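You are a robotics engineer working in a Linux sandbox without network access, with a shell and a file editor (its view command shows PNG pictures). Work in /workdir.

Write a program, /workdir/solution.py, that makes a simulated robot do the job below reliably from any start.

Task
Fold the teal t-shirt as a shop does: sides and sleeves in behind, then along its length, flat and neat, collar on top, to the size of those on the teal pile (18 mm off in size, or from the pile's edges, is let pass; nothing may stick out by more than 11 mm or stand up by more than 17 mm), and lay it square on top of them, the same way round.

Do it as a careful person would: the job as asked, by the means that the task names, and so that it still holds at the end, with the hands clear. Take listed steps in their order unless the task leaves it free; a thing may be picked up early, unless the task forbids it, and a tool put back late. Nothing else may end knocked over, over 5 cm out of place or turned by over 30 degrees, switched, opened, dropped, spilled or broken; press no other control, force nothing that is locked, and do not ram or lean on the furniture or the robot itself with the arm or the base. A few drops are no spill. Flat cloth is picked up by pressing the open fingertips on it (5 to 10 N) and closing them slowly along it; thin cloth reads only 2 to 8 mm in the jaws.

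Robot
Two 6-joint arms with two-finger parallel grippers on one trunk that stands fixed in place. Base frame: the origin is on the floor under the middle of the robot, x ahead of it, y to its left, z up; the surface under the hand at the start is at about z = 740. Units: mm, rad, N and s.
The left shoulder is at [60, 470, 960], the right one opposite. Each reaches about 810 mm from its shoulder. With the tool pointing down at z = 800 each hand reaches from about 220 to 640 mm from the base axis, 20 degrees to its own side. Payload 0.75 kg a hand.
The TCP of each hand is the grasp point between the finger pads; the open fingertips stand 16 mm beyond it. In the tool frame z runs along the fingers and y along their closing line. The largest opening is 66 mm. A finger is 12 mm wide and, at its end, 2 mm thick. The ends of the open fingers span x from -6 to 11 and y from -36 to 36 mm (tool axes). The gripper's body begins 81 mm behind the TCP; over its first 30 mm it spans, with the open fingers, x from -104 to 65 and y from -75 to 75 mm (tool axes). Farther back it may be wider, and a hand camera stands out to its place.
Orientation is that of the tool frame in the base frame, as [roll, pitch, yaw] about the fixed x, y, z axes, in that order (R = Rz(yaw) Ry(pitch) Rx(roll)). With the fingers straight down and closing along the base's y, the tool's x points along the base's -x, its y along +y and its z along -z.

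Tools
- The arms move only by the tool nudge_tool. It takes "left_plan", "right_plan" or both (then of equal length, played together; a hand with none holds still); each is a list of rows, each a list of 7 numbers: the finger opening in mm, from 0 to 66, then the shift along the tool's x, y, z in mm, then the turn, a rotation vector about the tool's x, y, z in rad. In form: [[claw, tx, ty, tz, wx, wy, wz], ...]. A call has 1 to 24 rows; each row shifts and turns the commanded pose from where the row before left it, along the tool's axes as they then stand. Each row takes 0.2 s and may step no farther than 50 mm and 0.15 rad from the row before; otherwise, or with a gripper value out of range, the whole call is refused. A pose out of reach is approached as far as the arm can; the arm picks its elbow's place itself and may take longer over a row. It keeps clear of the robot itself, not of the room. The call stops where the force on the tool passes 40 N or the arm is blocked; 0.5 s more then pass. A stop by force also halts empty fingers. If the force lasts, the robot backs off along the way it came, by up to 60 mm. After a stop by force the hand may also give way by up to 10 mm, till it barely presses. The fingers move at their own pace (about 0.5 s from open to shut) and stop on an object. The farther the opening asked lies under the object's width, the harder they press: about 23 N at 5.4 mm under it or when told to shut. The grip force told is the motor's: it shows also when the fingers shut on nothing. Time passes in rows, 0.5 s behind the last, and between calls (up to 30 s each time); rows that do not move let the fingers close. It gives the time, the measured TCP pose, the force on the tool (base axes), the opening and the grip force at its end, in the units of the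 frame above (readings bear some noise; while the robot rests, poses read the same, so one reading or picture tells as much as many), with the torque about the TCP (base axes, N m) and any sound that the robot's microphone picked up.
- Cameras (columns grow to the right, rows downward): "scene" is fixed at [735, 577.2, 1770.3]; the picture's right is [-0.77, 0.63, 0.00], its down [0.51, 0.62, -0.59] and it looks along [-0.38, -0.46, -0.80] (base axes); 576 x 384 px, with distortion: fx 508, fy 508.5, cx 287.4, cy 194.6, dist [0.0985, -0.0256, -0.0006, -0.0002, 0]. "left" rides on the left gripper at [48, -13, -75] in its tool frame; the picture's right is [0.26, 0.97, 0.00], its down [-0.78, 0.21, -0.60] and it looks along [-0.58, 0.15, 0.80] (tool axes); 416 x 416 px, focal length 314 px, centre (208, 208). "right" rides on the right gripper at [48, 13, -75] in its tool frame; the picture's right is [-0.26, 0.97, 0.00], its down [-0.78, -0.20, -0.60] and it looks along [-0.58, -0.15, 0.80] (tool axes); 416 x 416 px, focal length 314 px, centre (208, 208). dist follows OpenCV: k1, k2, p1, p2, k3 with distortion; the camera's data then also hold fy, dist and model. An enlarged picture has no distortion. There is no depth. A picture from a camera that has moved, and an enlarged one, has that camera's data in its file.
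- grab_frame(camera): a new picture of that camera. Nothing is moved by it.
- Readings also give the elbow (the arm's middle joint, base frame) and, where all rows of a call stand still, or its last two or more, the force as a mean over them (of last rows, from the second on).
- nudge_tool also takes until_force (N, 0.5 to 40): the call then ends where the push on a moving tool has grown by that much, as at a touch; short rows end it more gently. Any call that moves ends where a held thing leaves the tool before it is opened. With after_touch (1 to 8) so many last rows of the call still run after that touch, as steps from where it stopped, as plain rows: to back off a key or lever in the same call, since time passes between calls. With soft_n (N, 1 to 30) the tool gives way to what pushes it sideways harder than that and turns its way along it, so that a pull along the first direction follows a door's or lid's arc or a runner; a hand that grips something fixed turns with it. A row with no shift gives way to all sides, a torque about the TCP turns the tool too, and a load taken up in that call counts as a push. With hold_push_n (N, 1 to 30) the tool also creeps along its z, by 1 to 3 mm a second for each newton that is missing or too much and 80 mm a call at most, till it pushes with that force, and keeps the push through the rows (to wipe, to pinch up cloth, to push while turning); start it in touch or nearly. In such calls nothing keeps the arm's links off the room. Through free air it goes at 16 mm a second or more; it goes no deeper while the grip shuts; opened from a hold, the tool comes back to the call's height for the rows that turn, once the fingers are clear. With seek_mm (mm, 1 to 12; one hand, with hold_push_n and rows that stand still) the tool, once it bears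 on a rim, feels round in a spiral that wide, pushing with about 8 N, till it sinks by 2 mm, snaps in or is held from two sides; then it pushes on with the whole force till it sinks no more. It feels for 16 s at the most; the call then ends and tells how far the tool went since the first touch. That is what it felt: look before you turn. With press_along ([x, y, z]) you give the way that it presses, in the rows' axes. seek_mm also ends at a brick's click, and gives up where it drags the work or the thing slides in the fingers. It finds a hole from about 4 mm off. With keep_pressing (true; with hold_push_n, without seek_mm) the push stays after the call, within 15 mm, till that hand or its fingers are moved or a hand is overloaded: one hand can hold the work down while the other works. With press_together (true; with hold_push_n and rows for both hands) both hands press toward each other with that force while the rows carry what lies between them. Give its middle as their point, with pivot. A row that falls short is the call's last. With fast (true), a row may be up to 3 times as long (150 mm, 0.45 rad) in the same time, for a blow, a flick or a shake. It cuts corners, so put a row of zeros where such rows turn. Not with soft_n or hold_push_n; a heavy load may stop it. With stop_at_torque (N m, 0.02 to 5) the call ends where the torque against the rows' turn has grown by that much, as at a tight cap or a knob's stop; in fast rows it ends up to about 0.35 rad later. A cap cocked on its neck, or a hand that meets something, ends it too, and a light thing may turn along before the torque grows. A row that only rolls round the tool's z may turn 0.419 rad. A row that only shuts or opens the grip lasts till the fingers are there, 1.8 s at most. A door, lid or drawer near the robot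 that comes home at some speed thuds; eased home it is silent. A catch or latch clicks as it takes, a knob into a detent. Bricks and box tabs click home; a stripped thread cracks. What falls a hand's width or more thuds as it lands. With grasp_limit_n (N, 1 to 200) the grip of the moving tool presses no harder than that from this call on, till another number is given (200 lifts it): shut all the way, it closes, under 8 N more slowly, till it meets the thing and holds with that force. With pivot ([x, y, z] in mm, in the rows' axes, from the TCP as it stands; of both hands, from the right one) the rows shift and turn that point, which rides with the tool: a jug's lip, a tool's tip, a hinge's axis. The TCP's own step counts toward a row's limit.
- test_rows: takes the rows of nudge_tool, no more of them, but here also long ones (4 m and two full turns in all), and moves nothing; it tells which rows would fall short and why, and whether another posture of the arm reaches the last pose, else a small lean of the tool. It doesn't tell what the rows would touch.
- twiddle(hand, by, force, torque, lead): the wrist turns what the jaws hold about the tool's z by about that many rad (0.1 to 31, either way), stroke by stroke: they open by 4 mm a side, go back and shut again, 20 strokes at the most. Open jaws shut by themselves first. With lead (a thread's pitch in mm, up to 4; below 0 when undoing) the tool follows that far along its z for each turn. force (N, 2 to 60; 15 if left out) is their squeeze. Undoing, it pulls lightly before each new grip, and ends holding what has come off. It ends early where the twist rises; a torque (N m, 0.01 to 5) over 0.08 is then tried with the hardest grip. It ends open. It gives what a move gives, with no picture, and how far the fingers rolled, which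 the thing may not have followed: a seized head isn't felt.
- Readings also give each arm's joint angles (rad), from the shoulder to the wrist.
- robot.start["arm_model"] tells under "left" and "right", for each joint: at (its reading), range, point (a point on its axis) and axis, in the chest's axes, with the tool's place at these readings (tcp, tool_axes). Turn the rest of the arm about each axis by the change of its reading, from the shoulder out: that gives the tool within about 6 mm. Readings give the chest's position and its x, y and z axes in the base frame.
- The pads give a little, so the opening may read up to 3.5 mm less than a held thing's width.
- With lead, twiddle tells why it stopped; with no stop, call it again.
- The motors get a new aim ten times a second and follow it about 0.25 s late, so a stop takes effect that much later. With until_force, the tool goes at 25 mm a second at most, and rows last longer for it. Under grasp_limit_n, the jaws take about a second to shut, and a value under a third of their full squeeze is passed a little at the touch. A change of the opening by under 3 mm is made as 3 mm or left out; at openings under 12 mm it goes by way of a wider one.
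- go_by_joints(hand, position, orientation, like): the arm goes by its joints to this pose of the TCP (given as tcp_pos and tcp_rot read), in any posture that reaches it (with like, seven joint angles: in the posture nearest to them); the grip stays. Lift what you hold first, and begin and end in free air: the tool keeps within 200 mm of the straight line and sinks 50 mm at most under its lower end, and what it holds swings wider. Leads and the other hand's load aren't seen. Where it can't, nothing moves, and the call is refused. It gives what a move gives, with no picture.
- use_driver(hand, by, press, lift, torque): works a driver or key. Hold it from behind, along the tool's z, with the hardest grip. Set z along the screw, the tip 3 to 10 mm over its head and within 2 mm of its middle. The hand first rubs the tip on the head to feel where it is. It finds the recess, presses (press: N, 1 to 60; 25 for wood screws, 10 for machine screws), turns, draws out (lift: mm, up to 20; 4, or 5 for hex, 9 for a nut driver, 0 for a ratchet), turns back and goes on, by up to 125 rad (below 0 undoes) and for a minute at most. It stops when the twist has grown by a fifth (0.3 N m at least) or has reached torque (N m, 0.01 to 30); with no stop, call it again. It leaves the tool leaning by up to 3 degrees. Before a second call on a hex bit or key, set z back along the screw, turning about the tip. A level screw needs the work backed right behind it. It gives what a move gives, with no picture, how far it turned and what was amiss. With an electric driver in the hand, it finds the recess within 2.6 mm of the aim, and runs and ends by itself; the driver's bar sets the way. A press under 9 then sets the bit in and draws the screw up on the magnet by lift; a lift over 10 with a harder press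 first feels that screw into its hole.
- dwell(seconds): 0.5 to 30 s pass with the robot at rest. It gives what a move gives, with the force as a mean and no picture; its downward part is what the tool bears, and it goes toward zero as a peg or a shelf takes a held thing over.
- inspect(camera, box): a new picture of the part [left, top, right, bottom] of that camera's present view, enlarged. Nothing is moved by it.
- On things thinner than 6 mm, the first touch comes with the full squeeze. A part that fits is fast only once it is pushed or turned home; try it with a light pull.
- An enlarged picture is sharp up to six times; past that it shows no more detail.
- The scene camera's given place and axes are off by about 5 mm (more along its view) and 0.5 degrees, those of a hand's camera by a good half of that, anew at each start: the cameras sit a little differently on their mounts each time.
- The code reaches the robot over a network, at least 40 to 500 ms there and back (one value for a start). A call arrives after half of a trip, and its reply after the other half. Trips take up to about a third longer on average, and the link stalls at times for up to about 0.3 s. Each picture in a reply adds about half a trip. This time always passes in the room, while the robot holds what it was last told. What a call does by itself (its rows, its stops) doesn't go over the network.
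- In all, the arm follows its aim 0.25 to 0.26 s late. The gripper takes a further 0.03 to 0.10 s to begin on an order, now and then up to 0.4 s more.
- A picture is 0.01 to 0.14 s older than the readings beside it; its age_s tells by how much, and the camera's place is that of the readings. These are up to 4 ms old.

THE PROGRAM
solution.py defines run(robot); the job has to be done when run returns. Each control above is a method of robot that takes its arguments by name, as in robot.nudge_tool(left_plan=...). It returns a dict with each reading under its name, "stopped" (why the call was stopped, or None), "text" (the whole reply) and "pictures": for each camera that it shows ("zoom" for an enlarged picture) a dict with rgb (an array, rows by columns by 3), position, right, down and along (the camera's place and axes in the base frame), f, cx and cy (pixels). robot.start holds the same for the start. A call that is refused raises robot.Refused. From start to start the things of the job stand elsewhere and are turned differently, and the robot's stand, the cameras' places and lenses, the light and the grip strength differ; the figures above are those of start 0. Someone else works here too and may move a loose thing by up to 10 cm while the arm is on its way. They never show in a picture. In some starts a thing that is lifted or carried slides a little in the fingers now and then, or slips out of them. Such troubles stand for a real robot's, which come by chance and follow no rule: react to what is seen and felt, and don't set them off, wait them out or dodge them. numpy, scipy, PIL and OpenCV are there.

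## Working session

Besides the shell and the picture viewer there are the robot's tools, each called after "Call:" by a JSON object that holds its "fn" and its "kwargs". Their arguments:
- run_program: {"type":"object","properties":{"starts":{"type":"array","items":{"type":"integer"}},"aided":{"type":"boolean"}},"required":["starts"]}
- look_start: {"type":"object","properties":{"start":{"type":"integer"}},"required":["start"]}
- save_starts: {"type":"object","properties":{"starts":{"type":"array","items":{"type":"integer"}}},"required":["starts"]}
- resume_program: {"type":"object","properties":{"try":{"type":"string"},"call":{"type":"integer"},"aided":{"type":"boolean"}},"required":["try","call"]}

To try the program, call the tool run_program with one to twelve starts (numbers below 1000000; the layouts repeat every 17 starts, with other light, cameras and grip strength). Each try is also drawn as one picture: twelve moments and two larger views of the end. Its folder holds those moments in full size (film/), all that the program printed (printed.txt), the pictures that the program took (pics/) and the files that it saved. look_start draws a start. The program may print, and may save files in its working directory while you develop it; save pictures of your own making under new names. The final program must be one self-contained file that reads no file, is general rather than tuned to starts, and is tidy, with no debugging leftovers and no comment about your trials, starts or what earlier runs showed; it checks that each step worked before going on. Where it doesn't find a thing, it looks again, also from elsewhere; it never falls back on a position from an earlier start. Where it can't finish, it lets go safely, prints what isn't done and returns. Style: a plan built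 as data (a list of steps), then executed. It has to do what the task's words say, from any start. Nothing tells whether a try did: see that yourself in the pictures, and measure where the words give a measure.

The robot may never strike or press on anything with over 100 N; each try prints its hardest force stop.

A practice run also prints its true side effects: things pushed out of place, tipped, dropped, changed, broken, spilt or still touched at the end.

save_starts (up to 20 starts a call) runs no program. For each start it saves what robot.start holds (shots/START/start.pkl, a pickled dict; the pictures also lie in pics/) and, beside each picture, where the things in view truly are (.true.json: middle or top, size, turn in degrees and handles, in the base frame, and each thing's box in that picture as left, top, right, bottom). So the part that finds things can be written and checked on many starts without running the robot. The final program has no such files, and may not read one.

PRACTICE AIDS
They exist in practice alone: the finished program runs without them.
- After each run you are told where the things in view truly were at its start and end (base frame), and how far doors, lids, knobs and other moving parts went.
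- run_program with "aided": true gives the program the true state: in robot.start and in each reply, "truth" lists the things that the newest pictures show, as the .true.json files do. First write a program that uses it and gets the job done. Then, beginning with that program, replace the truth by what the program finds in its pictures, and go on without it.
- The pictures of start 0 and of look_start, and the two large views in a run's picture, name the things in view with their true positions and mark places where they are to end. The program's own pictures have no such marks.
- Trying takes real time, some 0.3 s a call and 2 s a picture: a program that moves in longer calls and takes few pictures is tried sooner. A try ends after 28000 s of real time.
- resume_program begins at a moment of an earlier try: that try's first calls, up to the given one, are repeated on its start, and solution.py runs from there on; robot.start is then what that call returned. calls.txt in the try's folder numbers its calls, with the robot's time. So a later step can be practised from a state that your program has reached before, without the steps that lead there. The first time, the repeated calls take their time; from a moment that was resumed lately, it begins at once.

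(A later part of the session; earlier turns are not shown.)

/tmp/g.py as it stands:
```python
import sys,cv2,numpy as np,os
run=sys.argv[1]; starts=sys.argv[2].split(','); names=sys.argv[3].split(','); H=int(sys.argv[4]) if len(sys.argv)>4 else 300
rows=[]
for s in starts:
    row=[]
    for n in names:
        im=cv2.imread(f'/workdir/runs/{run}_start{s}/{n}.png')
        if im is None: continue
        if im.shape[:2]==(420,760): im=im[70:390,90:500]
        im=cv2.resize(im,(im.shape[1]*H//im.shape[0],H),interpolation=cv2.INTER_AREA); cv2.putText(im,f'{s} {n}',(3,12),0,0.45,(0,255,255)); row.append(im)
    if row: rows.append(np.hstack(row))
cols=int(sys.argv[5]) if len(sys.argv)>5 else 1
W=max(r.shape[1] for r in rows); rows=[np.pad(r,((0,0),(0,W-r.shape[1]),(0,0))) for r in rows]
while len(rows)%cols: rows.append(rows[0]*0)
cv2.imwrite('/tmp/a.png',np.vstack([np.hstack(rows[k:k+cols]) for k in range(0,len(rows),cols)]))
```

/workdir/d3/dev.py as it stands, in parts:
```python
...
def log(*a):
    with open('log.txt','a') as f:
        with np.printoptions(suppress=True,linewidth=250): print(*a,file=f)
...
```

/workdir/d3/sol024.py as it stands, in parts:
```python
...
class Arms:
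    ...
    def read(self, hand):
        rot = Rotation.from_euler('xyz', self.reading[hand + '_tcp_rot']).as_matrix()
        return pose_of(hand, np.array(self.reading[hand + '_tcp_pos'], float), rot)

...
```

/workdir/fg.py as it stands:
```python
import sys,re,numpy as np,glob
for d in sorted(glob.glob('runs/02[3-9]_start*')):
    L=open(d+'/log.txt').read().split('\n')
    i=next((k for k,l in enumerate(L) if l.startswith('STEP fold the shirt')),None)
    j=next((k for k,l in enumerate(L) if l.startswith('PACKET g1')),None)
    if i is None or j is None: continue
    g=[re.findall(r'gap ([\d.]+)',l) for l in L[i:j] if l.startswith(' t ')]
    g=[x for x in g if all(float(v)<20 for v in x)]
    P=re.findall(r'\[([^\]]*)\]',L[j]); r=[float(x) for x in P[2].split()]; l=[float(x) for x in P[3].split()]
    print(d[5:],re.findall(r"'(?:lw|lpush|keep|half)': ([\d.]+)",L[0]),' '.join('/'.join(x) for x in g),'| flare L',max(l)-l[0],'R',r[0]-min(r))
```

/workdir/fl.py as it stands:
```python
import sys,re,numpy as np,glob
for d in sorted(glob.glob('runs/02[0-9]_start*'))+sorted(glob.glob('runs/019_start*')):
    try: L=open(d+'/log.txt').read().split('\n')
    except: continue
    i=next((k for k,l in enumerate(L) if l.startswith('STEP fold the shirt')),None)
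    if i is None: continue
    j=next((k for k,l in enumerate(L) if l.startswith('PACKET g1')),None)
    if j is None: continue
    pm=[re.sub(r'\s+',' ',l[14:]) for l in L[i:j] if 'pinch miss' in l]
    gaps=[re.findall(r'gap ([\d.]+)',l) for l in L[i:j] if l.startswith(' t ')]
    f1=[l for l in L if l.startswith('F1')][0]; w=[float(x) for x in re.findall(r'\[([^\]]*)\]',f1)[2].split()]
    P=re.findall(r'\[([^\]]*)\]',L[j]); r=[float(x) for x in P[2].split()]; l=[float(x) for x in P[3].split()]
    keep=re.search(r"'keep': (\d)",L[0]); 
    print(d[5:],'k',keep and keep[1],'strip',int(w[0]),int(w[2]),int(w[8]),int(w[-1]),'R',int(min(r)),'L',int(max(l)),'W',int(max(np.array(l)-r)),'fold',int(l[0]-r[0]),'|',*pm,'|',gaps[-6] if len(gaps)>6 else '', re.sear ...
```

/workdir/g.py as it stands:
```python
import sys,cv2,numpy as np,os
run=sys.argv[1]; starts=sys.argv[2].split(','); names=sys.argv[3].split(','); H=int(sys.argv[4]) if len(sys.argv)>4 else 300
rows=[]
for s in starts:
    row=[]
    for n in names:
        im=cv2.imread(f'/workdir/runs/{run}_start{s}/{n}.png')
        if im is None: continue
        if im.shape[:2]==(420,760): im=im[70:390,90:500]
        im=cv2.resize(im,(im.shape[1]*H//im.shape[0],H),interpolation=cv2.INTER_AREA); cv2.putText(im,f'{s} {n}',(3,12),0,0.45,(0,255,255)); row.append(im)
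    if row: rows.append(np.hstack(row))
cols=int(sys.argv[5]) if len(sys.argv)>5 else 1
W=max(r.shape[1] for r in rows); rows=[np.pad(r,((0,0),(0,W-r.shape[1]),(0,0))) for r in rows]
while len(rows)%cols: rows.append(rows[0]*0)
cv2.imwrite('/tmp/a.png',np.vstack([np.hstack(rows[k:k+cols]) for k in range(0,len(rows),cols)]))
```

View /tmp/a.png

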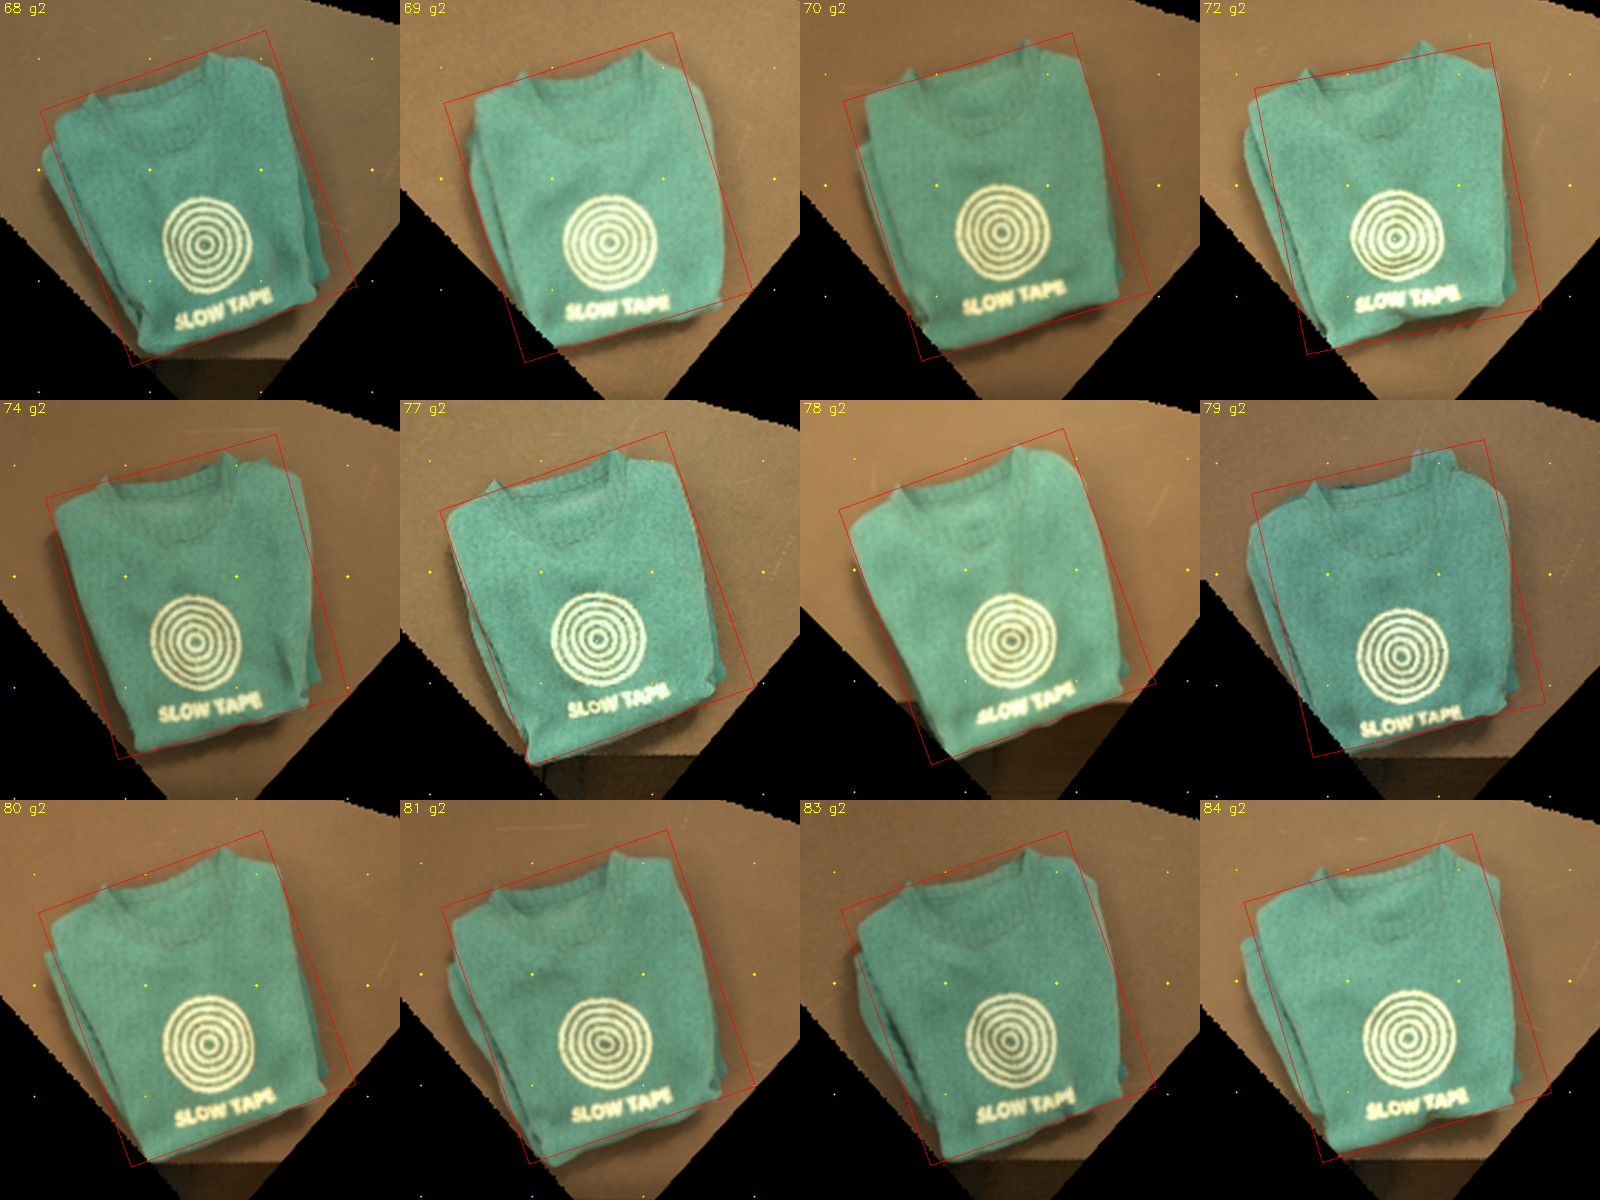

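```bash
cd /workdir; python3 fl.py | grep ^025 | cut -c1-230; python3 fg.py | grep ^025; for s in 68 69 70 72 74 77 78 79 80 81 83 84; do echo "$s $(grep -h 'PACKET g2' runs/025_start$s/log.txt | cut -c10-)"; done; for s in 68 69 70 72 74 77 78 79 80 81 83 84; do echo "$s $(grep -hE '^F1' runs/025_start$s/log.txt | cut -c1-220)"; done; grep -h "TRUTH g2z" runs/025_start68/log.txt
```

```text
025_start68 k None strip 176 179 169 188 R -99 L 121 W 220 fold 180 | left [ 2.2 -1.5 5.9] gap 6.1 right [1.4 5. 6.7] gap 7.2 | ['5.2', '6.7'] emblem [-41.   6.]
025_start69 k None strip 174 176 183 193 R -116 L 105 W 220 fold 181 | left [ 1.8 -1.7 3.9] gap 6.6 right [2.8 9.4 4.2] gap 7.0 | ['6.3', '6.6'] emblem [-44.   3.]
025_start70 k None strip 183 184 184 187 R -105 L 110 W 214 fold 185 | left [ 3.6 -0.5 4.9] gap 6.7 right [3.7 6.3 4.7] gap 6.1 | ['5.1', '5.1'] emblem [-34.   2.]
025_start72 k None strip 181 179 174 182 R -108 L 127 W 232 fold 188 | left [ 3.2 -0.5 5.5] gap 7.5 right [4.1 6.5 9. ] gap 7.0 | ['44.2', '44.5'] emblem [-32.   8.]
025_start74 k None strip 177 178 169 177 R -116 L 104 W 220 fold 178 | left [ 2.6 -1.9 4.2] gap 6.8 right [3.7 5.2 3.7] gap 7.0 | ['6.2', '6.2'] emblem [-41.  11.]
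025_start77 k None strip 178 178 177 197 R -103 L 114 W 212 fold 191 | left [ 4.2 -1. -0.6] gap 7.1 right [1.9 7.5 0.8] gap 6.7 | ['6.5', '5.2'] emblem [-36.   8.]
025_start78 k None strip 185 187 184 191 R -105 L 108 W 213 fold 187 | left [ 4.4 -0.9 6.2] gap 6.8 right [3.1 6.5 7.8] gap 7.2 | ['6.5', '6.8'] emblem [-42.   1.]
025_start79 k None strip 179 177 181 189 R -112 L 125 W 237 fold 188 | left [ 3.6 -0.4 2. ] gap 5.1 right [4.8 5.9 4.7] gap 6.6 | ['4.5', '5.5'] emblem [-50.   8.]
025_start80 k None strip 180 178 180 185 R -105 L 115 W 215 fold 184 | left [ 2.7 -1.5 3.4] gap 6.3 right [6.1 5.2 5.3] gap 6.8 | ['6.1', '6.3'] emblem [-43.   4.]
025_start81 k None strip 189 189 179 187 R -103 L 123 W 224 fold 190 | left [ 3. -1.1 5.8] gap 6.8 right [3.7 6.5 7.1] gap 6.4 | ['6.4', '6.2'] emblem [-40.   7.]
025_start83 k None strip 184 184 177 187 R -113 L 121 W 230 fold 179 | left [2.6 2.6 6.8] gap 6.6 right [3.5 6.3 4.5] gap 6.7 | ['5.1', '6.4'] emblem [-41.   2.]
025_start84 k None strip 179 179 176 191 R -114 L 124 W 238 fold 180 | left [4.7 0.8 4.9] gap 6.2 right [3.5 8.8 3. ] gap 7.3 | ['4.9', '6.8'] emblem [-39.  -1.]
025_start68 ['47'] 6.1/7.2 5.8/7.0 5.5/6.7 5.5/6.7 5.5/6.7 5.2/6.7 5.2/6.7 | flare L 29.0 R 11.0
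025_start69 ['52'] 6.6/7.0 6.6/7.0 6.3/6.6 6.3/6.6 6.3/6.6 6.3/6.6 6.3/6.6 | flare L 12.0 R 28.0
025_start70 ['47'] 6.7/6.1 6.4/5.1 5.1/5.1 5.1/5.1 5.1/4.8 5.1/5.1 5.1/5.1 | flare L 13.0 R 17.0
025_start72 ['52'] 7.5/7.0 7.2/6.5 6.8/6.2 6.8/6.2 6.8/6.2 7.0/6.2 7.0/6.2 | flare L 27.0 R 20.0
025_start74 ['47'] 6.8/7.0 6.5/6.5 6.1/6.2 6.1/6.2 6.0/6.2 6.2/6.2 6.2/6.2 | flare L 14.0 R 28.0
025_start77 ['52'] 7.1/6.7 6.7/6.5 6.5/6.1 6.5/6.1 6.5/6.1 6.5/5.2 6.5/5.2 | flare L 11.0 R 15.0
025_start78 ['47'] 6.8/7.2 6.8/6.8 6.5/6.8 6.5/6.8 6.5/6.5 6.5/6.8 6.5/6.8 | flare L 10.0 R 16.0
025_start79 ['52'] 5.1/6.6 4.9/6.5 4.5/6.1 4.5/6.1 4.5/5.3 4.5/5.5 4.5/5.5 | flare L 25.0 R 24.0
025_start80 ['47'] 6.3/6.8 6.3/6.7 6.1/6.3 6.1/6.3 6.1/6.3 6.1/6.3 6.1/6.3 | flare L 19.0 R 17.0
025_start81 ['52'] 6.8/6.4 6.8/6.2 6.4/6.2 6.4/6.2 6.4/6.0 6.4/6.2 6.4/6.2 | flare L 20.0 R 16.0
025_start83 ['47'] 6.6/6.7 6.0/6.4 6.0/6.3 6.0/6.3 6.0/6.3 5.1/6.4 5.1/6.4 | flare L 29.0 R 26.0
025_start84 ['52'] 6.2/7.3 6.0/7.3 4.9/6.8 4.9/6.8 4.9/6.8 4.9/6.8 4.9/6.8 | flare L 32.0 R 26.0
68  [ 374.17 -243.7     0.34] len [-123.  116.] edges [ -88.  -93.  -97.  -98.  -98. -102. -100.] [ 92.  99. 106. 112. 116. 121. 113.] emblem [-41.   7.]
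69  [ 383.25 -241.81    0.3 ] len [-126.  120.] edges [ -90.  -99. -104. -109. -115. -114. -103.] [ 92.  99. 104. 106. 105. 101.  93.] emblem [-42.   2.]
70  [ 389.81 -254.34    0.29] len [-122.  125.] edges [ -88.  -93.  -97. -100. -106. -106. -107.] [ 97. 105. 109. 111. 112. 110.  95.] emblem [-32.   4.]
72  [ 388.12 -245.14    0.19] len [-117.  127.] edges [ -89.  -91.  -95.  -96. -101. -107. -109.] [ 99. 108. 114. 119. 124. 127. 120.] emblem [-33.   6.]
74  [ 381.94 -264.5     0.27] len [-124.  118.] edges [ -88.  -91.  -97. -106. -113. -116. -107.] [ 90.  95.  97. 101. 104. 104. 104.] emblem [-40.  12.]
77  [ 376.08 -250.78    0.34] len [-126.  123.] edges [ -86.  -92.  -95.  -99. -103. -104. -103.] [107. 113. 115. 116. 112. 110. 108.] emblem [-34.  11.]
78  [ 375.79 -228.69    0.35] len [-124.  118.] edges [ -89.  -93.  -98. -102. -105. -107. -102.] [ 99.  99. 100. 102. 106. 108. 106.] emblem [-42.   1.]
79  [ 378.44 -263.67    0.23] len [-125.  121.] edges [ -88.  -93.  -96. -103. -109. -113.  -96.] [ 95. 109. 116. 120. 123. 125. 117.] emblem [-52.   8.]
80  [ 388.03 -246.54    0.35] len [-126.  118.] edges [ -88.  -93.  -97.  -98. -100. -106. -108.] [ 96. 103. 109. 114. 116. 116. 105.] emblem [-42.   4.]
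81  [ 379.8  -259.15    0.33] len [-129.  116.] edges [ -87.  -93.  -97. -100. -103. -101. -101.] [103. 110. 110. 119. 123. 121. 106.] emblem [-41.   7.]
83  [ 386.52 -247.54    0.34] len [-128.  118.] edges [ -87.  -94. -103. -108. -111. -115. -107.] [ 92. 103. 110. 118. 121. 113. 100.] emblem [-40.   1.]
84  [ 384.93 -244.83    0.29] len [-121.  123.] edges [ -86.  -92.  -99. -104. -108. -114. -106.] [ 97. 110. 115. 119. 124. 123. 117.] emblem [-38.   0.]
68 F1 [ 427. -122.] [-0.169  0.986] [176. 173. 179. 175. 172. 169. 170. 169. 169. 170. 169. 178. 181. 181. 183. 185. 188.] [  0. 480.] [165.  -4.]
69 F1 [ 433. -116.] [-0.146  0.989] [174. 174. 176. 177. 177. 177. 182. 180. 183. 184. 187. 188. 192. 194. 197. 198. 193.] [  0. 481.] [168. -11.]
70 F1 [ 425. -124.] [-0.161  0.987] [183. 183. 184. 180. 178. 177. 180. 181. 184. 187. 189. 191. 193. 194. 195. 193. 187.] [ -0. 474.] [165.  -6.]
72 F1 [ 426. -118.] [-0.157  0.988] [181. 181. 179. 178. 175. 174. 175. 174. 174. 175. 177. 179. 181. 183. 184. 185. 182.] [  0. 478.] [165.  -6.]
74 F1 [ 430. -132.] [-0.17   0.985] [177. 178. 178. 175. 174. 171. 171. 170. 169. 169. 171. 171. 172. 173. 176. 177. 177.] [ -0. 482.] [163.  -6.]
77 F1 [ 427. -125.] [-0.168  0.986] [178. 179. 178. 176. 174. 173. 173. 176. 177. 184. 185. 187. 189. 190. 195. 195. 197.] [ -0. 477.] [166.  -6.]
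78 F1 [ 424. -102.] [-0.173  0.985] [185. 185. 187. 184. 184. 184. 183. 183. 184. 184. 183. 186. 189. 190. 192. 191. 191.] [  0. 481.] [166.  -4.]
79 F1 [ 428. -125.] [-0.165  0.986] [179. 179. 177. 172. 171. 171. 176. 178. 181. 179. 179. 180. 180. 182. 183. 183. 189.] [ -0. 478.] [165.  -6.]
80 F1 [ 433. -118.] [-0.19   0.982] [180. 180. 178. 176. 176. 177. 180. 180. 180. 181. 181. 182. 183. 184. 186. 185. 185.] [ -0. 476.] [165.  -4.]
81 F1 [ 438. -130.] [-0.167  0.986] [189. 192. 189. 187. 184. 183. 184. 182. 179. 185. 187. 189. 189. 191. 191. 189. 187.] [  0. 477.] [164.  -4.]
83 F1 [ 431. -120.] [-0.157  0.988] [184. 187. 184. 180. 177. 176. 177. 177. 177. 176. 176. 181. 180. 181. 184. 185. 187.] [ -0. 480.] [166.  -9.]
84 F1 [ 426. -116.] [-0.155  0.988] [179. 180. 179. 176. 174. 172. 174. 173. 176. 178. 181. 183. 185. 187. 189. 188. 191.] [ -0. 476.] [165.  -2.]
  TRUTH g2z {'centre': [372.0, -237.0, 794.0], 'corners': [[245.0, -201.0, 802.0], [297.0, -346.0, 796.0], [501.0, -308.0, 787.0], [422.0, -98.0, 780.0]], 'top_z': 817.0, 'own_corners': [[463.0, -164.0, 789.0], [508.0, -258.0, 788.0], [411.0, -230.0, 788.0], [411.0, -219.0, 787.0]], 'lies_open': 0.26, 'neck': [484.0, -201.0, 783.0]}
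```

```bash
cd /workdir; python3 g.py 025 68,69,70,72,74,77,78,79,80,81,83,84 g2z 400 4
```

```text
(no output)
```

View /tmp/a.png

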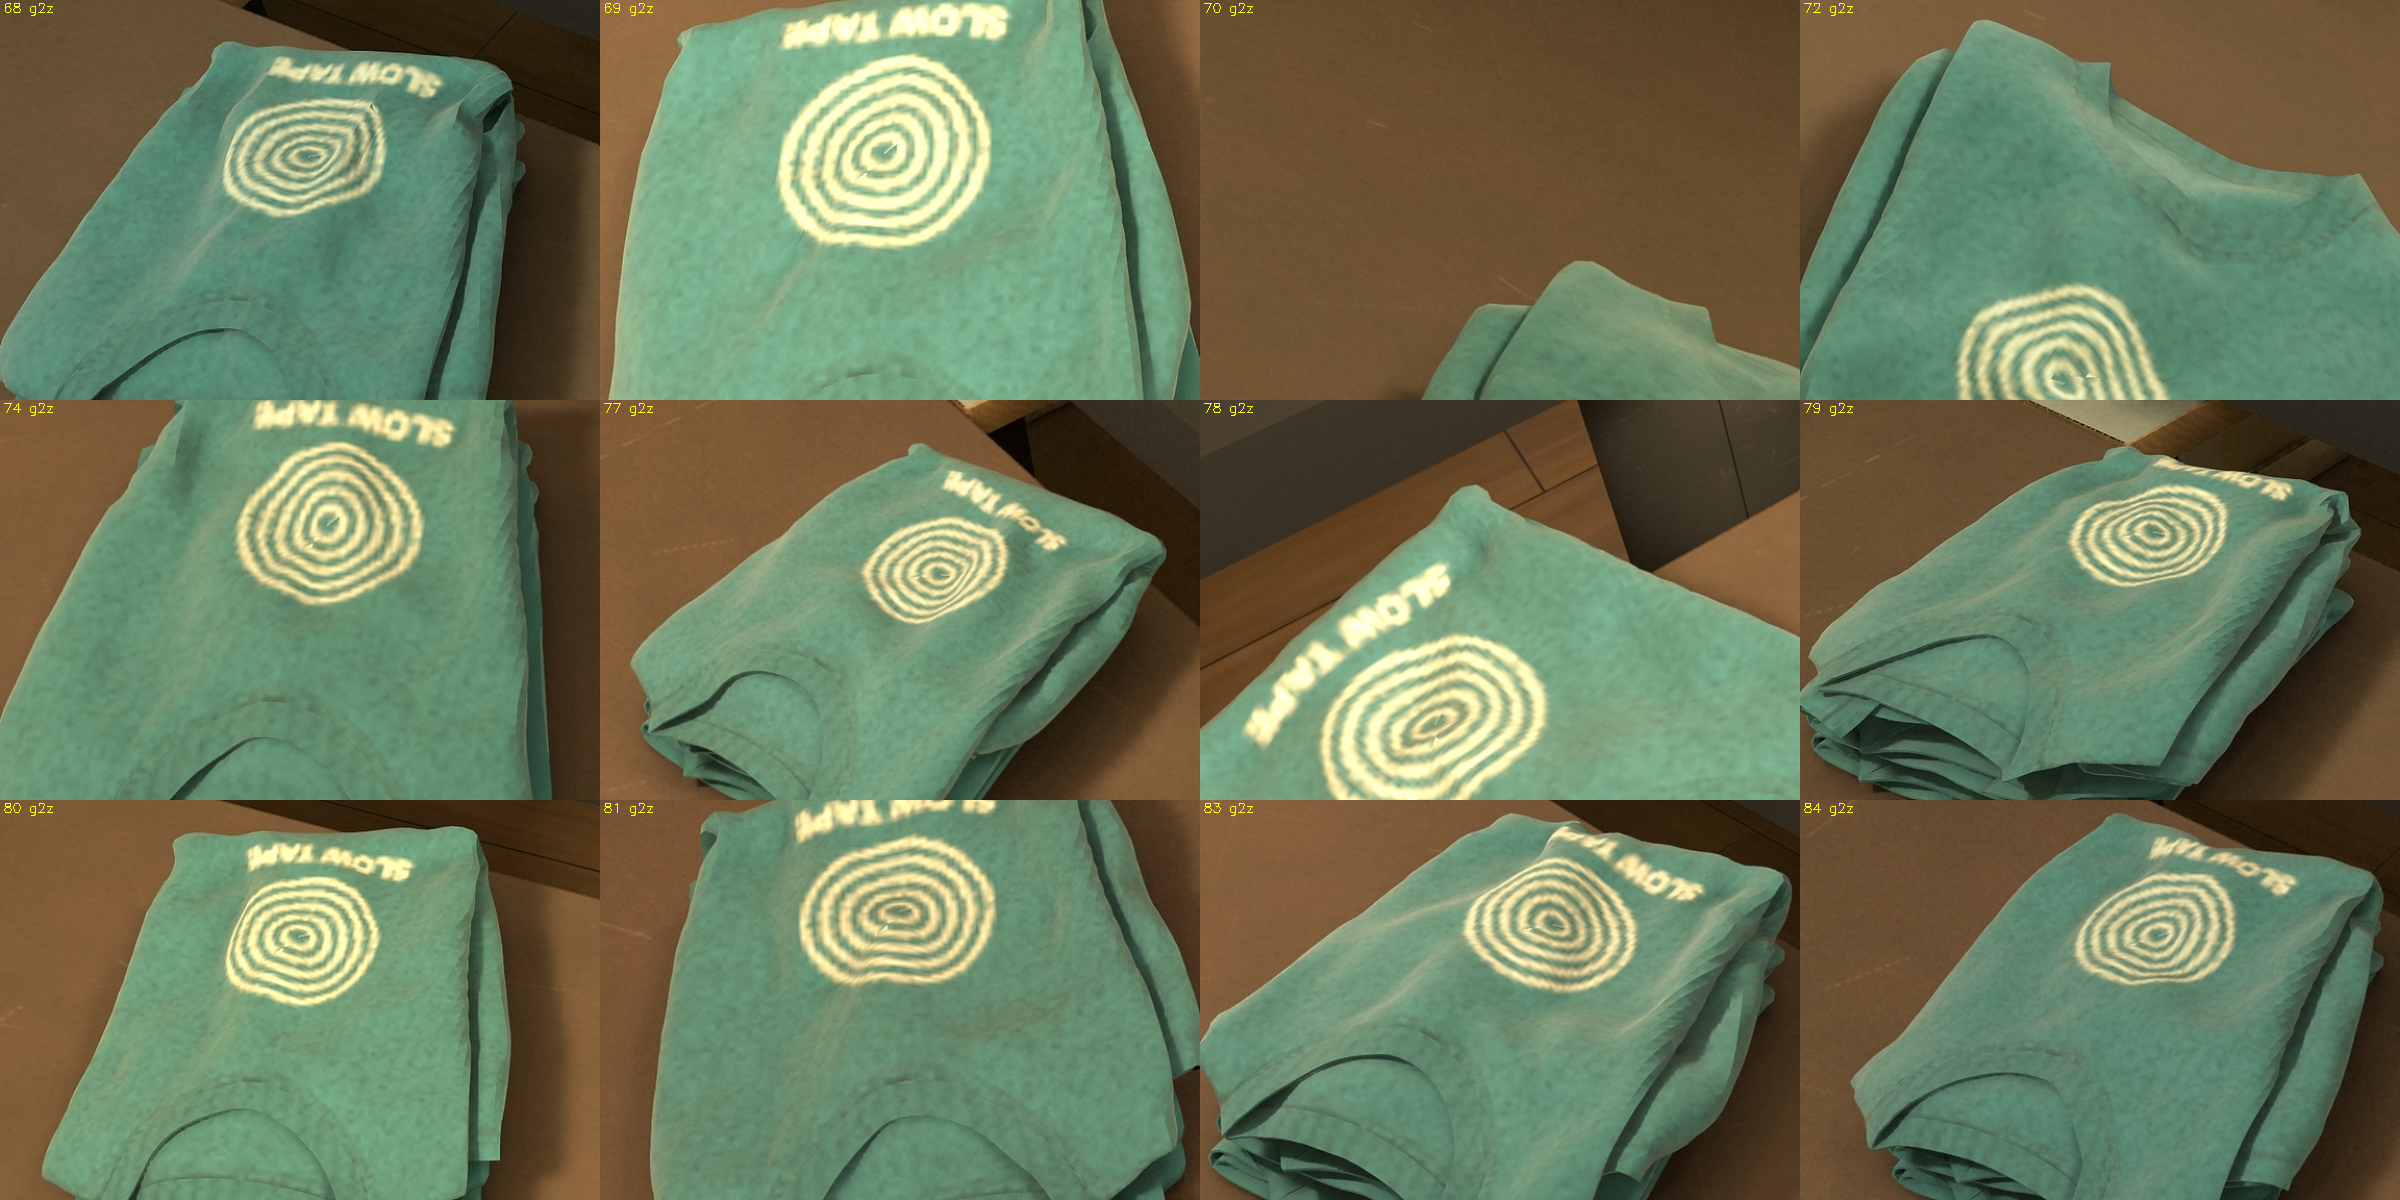

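```bash
cd /workdir; cat > hm.py <<'EOF'
import re,sys,glob,numpy as np,ast
np.set_printoptions(suppress=True,linewidth=200)
def spin(v,a): c,s=np.cos(a),np.sin(a); return np.array([v[0]*c-v[1]*s,v[0]*s+v[1]*c])
nums=lambda s:[np.array([float(x) for x in t.split()]) for t in re.findall(r'\[([^\]]*)\]',s)]
for d in sorted(glob.glob('runs/%s_start*'%sys.argv[1])):
    L=open(d+'/log.txt').read().split('\n')
    try:
        k=next(k for k,l in enumerate(L) if l.startswith('F1')); j=next(k for k,l in enumerate(L) if l.startswith('PACKET g1'))
    except StopIteration: continue
    T=ast.literal_eval([l for l in L[:k] if l.startswith('  TRUTH')][-1].split('TRUTH ')[1]); collar,along,w=nums(L[k])[:3]; a=np.arctan2(along[1],along[0])
    s=[spin(np.array(c[:2])-collar,-a)*[1,-1] for c in T['own_corners']+[T['neck']]]
    G=ast.literal_eval([l for l in L if 'TRUTH g1z' in l][0].split('g1z ')[1]); P=nums(L[j]); pl=P[0]
    g=[spin(np.array(c[:2])-pl[:2],-pl[2]) for c in G['own_corners']+[G['neck']]]
    F=[l for l in L if l.startswith('FOLD')][0]; pr=[l for l in L if l.startswith('PAIR')][-1]
    print(d[-2:],re.findall(r"'(?:half|widths|width)': (\d+)",L[0]),'strip w',w[[0,8,-1]],'hem',s[0].round(),s[1].round(),'slv',s[2][1].round(),s[3][1].round(),'| pk hem',g[0].round(),g[1].round(),'slv',g[2][1].round(),g[3][1].round(),'neck',g[4].round(),'L',P[3][[0,3,5]],'R',P[2][[0,3,5]],F[5:29],pr.split(']')[1])
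EOF
python3 hm.py 025; python3 hm.py 024
```

```text
68 ['47', '0', '56'] strip w [176. 169. 188.] hem [480.  23.] [481. -10.] slv 37.0 100.0 | pk hem [111.  45.] [122. -54.] slv 1.0 12.0 neck [118.   6.] L [ 92. 111. 121.] R [-88. -98. -99.] skew -0.033 length 248 e  93.8 0.137
69 ['52', '1', '62'] strip w [174. 183. 193.] hem [490.  32.] [472. -20.] slv 65.0 71.0 | pk hem [110.  48.] [102. -55.] slv -6.0 19.0 neck [108. -18.] L [ 93. 104. 101.] R [ -88. -108. -116.] skew -0.073 length 250 e  101.6 0.074
70 ['47', '1', '56'] strip w [183. 184. 187.] hem [454.  32.] [471. -23.] slv 43.0 31.0 | pk hem [66. 33.] [ 97. -30.] slv 30.0 -6.0 neck [112. -11.] L [ 97. 109. 108.] R [ -88.  -98. -104.] skew -0.035 length 249 e  92.9 0.126
72 ['52', '0', '62'] strip w [181. 174. 182.] hem [478.  36.] [474. -12.] slv 29.0 76.0 | pk hem [95. 75.] [121. -33.] slv 16.0 30.0 neck [114.   6.] L [100. 119. 127.] R [ -88.  -96. -105.] skew -0.032 length 249 e  102.0 0.125
74 ['47', '0', '62'] strip w [177. 169. 177.] hem [474.  -2.] [486. -25.] slv 9.0 39.0 | pk hem [81. 14.] [101. -91.] slv -19.0 -10.0 neck [100.  -1.] L [ 90. 100. 104.] R [ -88. -106. -116.] skew -0.036 length 247 e  91.7 0.135
77 ['52', '1', '56'] strip w [178. 177. 197.] hem [476.  42.] [473. -25.] slv 43.0 40.0 | pk hem [57. 37.] [ 83. -26.] slv 30.0 0.0 neck [117.  -1.] L [103. 114. 109.] R [ -88.  -98. -103.] skew -0.051 length 249 e  104.9 0.118
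78 ['47', '1', '62'] strip w [185. 184. 191.] hem [483.  34.] [466.  -8.] slv 18.0 54.0 | pk hem [84. 21.] [104. -67.] slv -9.0 12.0 neck [110.  -3.] L [ 98. 102. 108.] R [ -89. -100. -105.] skew -0.043 length 248 e  94.1 0.131
79 ['52', '0', '56'] strip w [179. 181. 189.] hem [480.  34.] [478. -14.] slv 43.0 45.0 | pk hem [105.  77.] [129. -53.] slv 23.0 -7.0 neck [108.  -5.] L [100. 121. 125.] R [ -88. -101. -112.] skew -0.025 length 248 e  101.8 0.141
80 ['47', '0', '56'] strip w [180. 180. 185.] hem [477.  28.] [476. -20.] slv 52.0 42.0 | pk hem [77. 43.] [105. -31.] slv 30.0 16.0 neck [107. -13.] L [ 96. 113. 112.] R [ -88.  -98. -103.] skew -0.027 length 247 e  89.5 0.164
81 ['52', '1', '62'] strip w [189. 179. 187.] hem [479.  11.] [482. -32.] slv -53.0 25.0 | pk hem [73. 55.] [ 79. -57.] slv -16.0 19.0 neck [101.   2.] L [103. 119. 121.] R [ -87.  -98. -101.] skew -0.038 length 248 e  102.1 0.13
83 ['47', '1', '62'] strip w [184. 177. 187.] hem [480.  24.] [476. -21.] slv 43.0 35.0 | pk hem [82. 62.] [ 96. -26.] slv 17.0 -15.0 neck [107. -14.] L [ 92. 119. 113.] R [ -87. -105. -113.] skew 0.0 length 250 end   92.6 0.158
84 ['52', '0', '56'] strip w [179. 176. 191.] hem [479.  34.] [474. -17.] slv 64.0 40.0 | pk hem [94. 76.] [105. -37.] slv 22.0 33.0 neck [111. -21.] L [ 92. 116. 124.] R [ -88. -102. -114.] skew -0.044 length 250 e  104.1 0.112
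51 [] strip w [190. 190. 189.] hem [470.  34.] [470. -27.] slv 51.0 47.0 | pk hem [85. 42.] [103. -84.] slv 8.0 14.0 neck [118. -22.] L [ 90. 102. 109.] R [ -95. -109. -117.] skew -0.014 length 249 e  116.1 0.145
53 [] strip w [197. 182. 188.] hem [472.  44.] [457.  -4.] slv 34.0 21.0 | pk hem [90. 76.] [ 61. -69.] slv -4.0 -3.0 neck [114. -30.] L [ 90. 110. 119.] R [ -88. -105. -120.] skew 0.001 length 250 en  113.5 0.238
54 [] strip w [181. 177. 193.] hem [491.  34.] [478. -25.] slv 4.0 40.0 | pk hem [83. 72.] [ 77. -69.] slv -24.0 -0.0 neck [120.  24.] L [ 98. 121. 129.] R [ -88. -110. -118.] skew -0.036 length 249 e  118.1 0.126
58 [] strip w [187. 178. 195.] hem [486.  53.] [470. -17.] slv 59.0 57.0 | pk hem [84. 90.] [ 94. -49.] slv -6.0 5.0 neck [128.  -3.] L [ 95. 115. 113.] R [ -93. -106. -111.] skew 0.005 length 249 en  116.3 0.184
59 [] strip w [183. 180. 193.] hem [481.  40.] [481. -17.] slv 49.0 65.0 | pk hem [ 72. 108.] [ 98. -74.] slv 3.0 13.0 neck [114. -12.] L [ 91. 113. 122.] R [ -89. -105. -112.] skew 0.002 length 248 en  115.6 0.17
62 [] strip w [192. 185. 196.] hem [477.  52.] [474. -20.] slv 38.0 68.0 | pk hem [ 82. 120.] [ 76. -61.] slv -9.0 42.0 neck [120. -14.] L [102. 125. 143.] R [ -89. -107. -118.] skew -0.004 length 250 e  117.4 0.169
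63 [] strip w [192. 185. 197.] hem [475.  51.] [470. -10.] slv 48.0 61.0 | pk hem [55. 85.] [ 84. -88.] slv -26.0 16.0 neck [107. -17.] L [102. 118. 132.] R [ -91. -114. -120.] skew -0.008 length 248 e  117.5 0.177
65 [] strip w [182. 180. 196.] hem [485.  32.] [485. -18.] slv 53.0 72.0 | pk hem [74. 23.] [ 88. -35.] slv -1.0 15.0 neck [121. -14.] L [ 90. 105. 101.] R [ -91. -106. -113.] skew -0.033 length 248 e  114.6 0.138
67 [] strip w [184. 186. 201.] hem [479.  40.] [474. -39.] slv 57.0 84.0 | pk hem [ 92. 125.] [ 75. -64.] slv -19.0 43.0 neck [116. -18.] L [104. 117. 129.] R [ -94. -112. -128.] skew -0.002 length 248 e  112.9 0.144
```

```bash
cd /workdir; python3 g.py 025 68,69,70,72,74,77,78,79,80,81,83,84 f1 340 4; cat sim/u9.py
```

```text
from u import *
import sys
def job(k):
    (hem,col,y,lay,slack),lb,h,seed=k; r=np.random.default_rng(seed); hang,top=236,252
    c=taper(lb,hem,col,h); X=225+231; e=r.normal(0,2.5,(2,2)); P={n:A([X,s*y])+e[i] for i,(n,s) in enumerate(S.items())}
    for n in S: pinch(c,n,P[n],1.57,46.,layers=lay)
    c.go(.3); Q=lambda x,z,f=0,l=0:{n:(A([P[n][0]-X+x,P[n][1]-S[n]*slack/2*(z>100),z]),frame(1.57,(l,-S[n]*max(.7-f,0)))) for n in S}
    c.path([Q(X,60,.3),Q(X,170,.2),Q(X,260,.1),Q(X+120,top+9,0)]); c.go(1.5); E=X+120-hang
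    c.path([Q(E+dx*hang/236,z,f,.3*dx/210) for dx,z,f in ((210,203*top/252,.1),(151,138*top/252,.2),(85,74,.3),(38,38,.3),(0,18,.3))],150); c.go(.3); c.drop()
    e=A(edges2(c)[0]); out=max((e[0,:,0]-e[1,:,0]).max(),(e[1,:,1]-e[0,:,1]).max()); c.snap(str(k[0]),scale=.75,size=200)
    return 'U%d n%d c%d h%d o%d z%d'%(judge(c)[1],judge(c)[0][0],np.ptp(e[0,2]),np.ptp(e[1,2]),out,c.x[:,2].max()),c.frames
if __name__=='__main__':
    M=[(13,20.,1),(16,20.,2),(14,17.,3),(17,17.,4),(19,20.,5),(15,18.,6)]; rows=[]
    for v in eval(sys.argv[1]):
        R=pmap(job,[(v,*m) for m in M]); print(v,' | '.join(r[0] for r in R),flush=True); rows.append([r[1][0] for r in R])
    sheet(rows)
```

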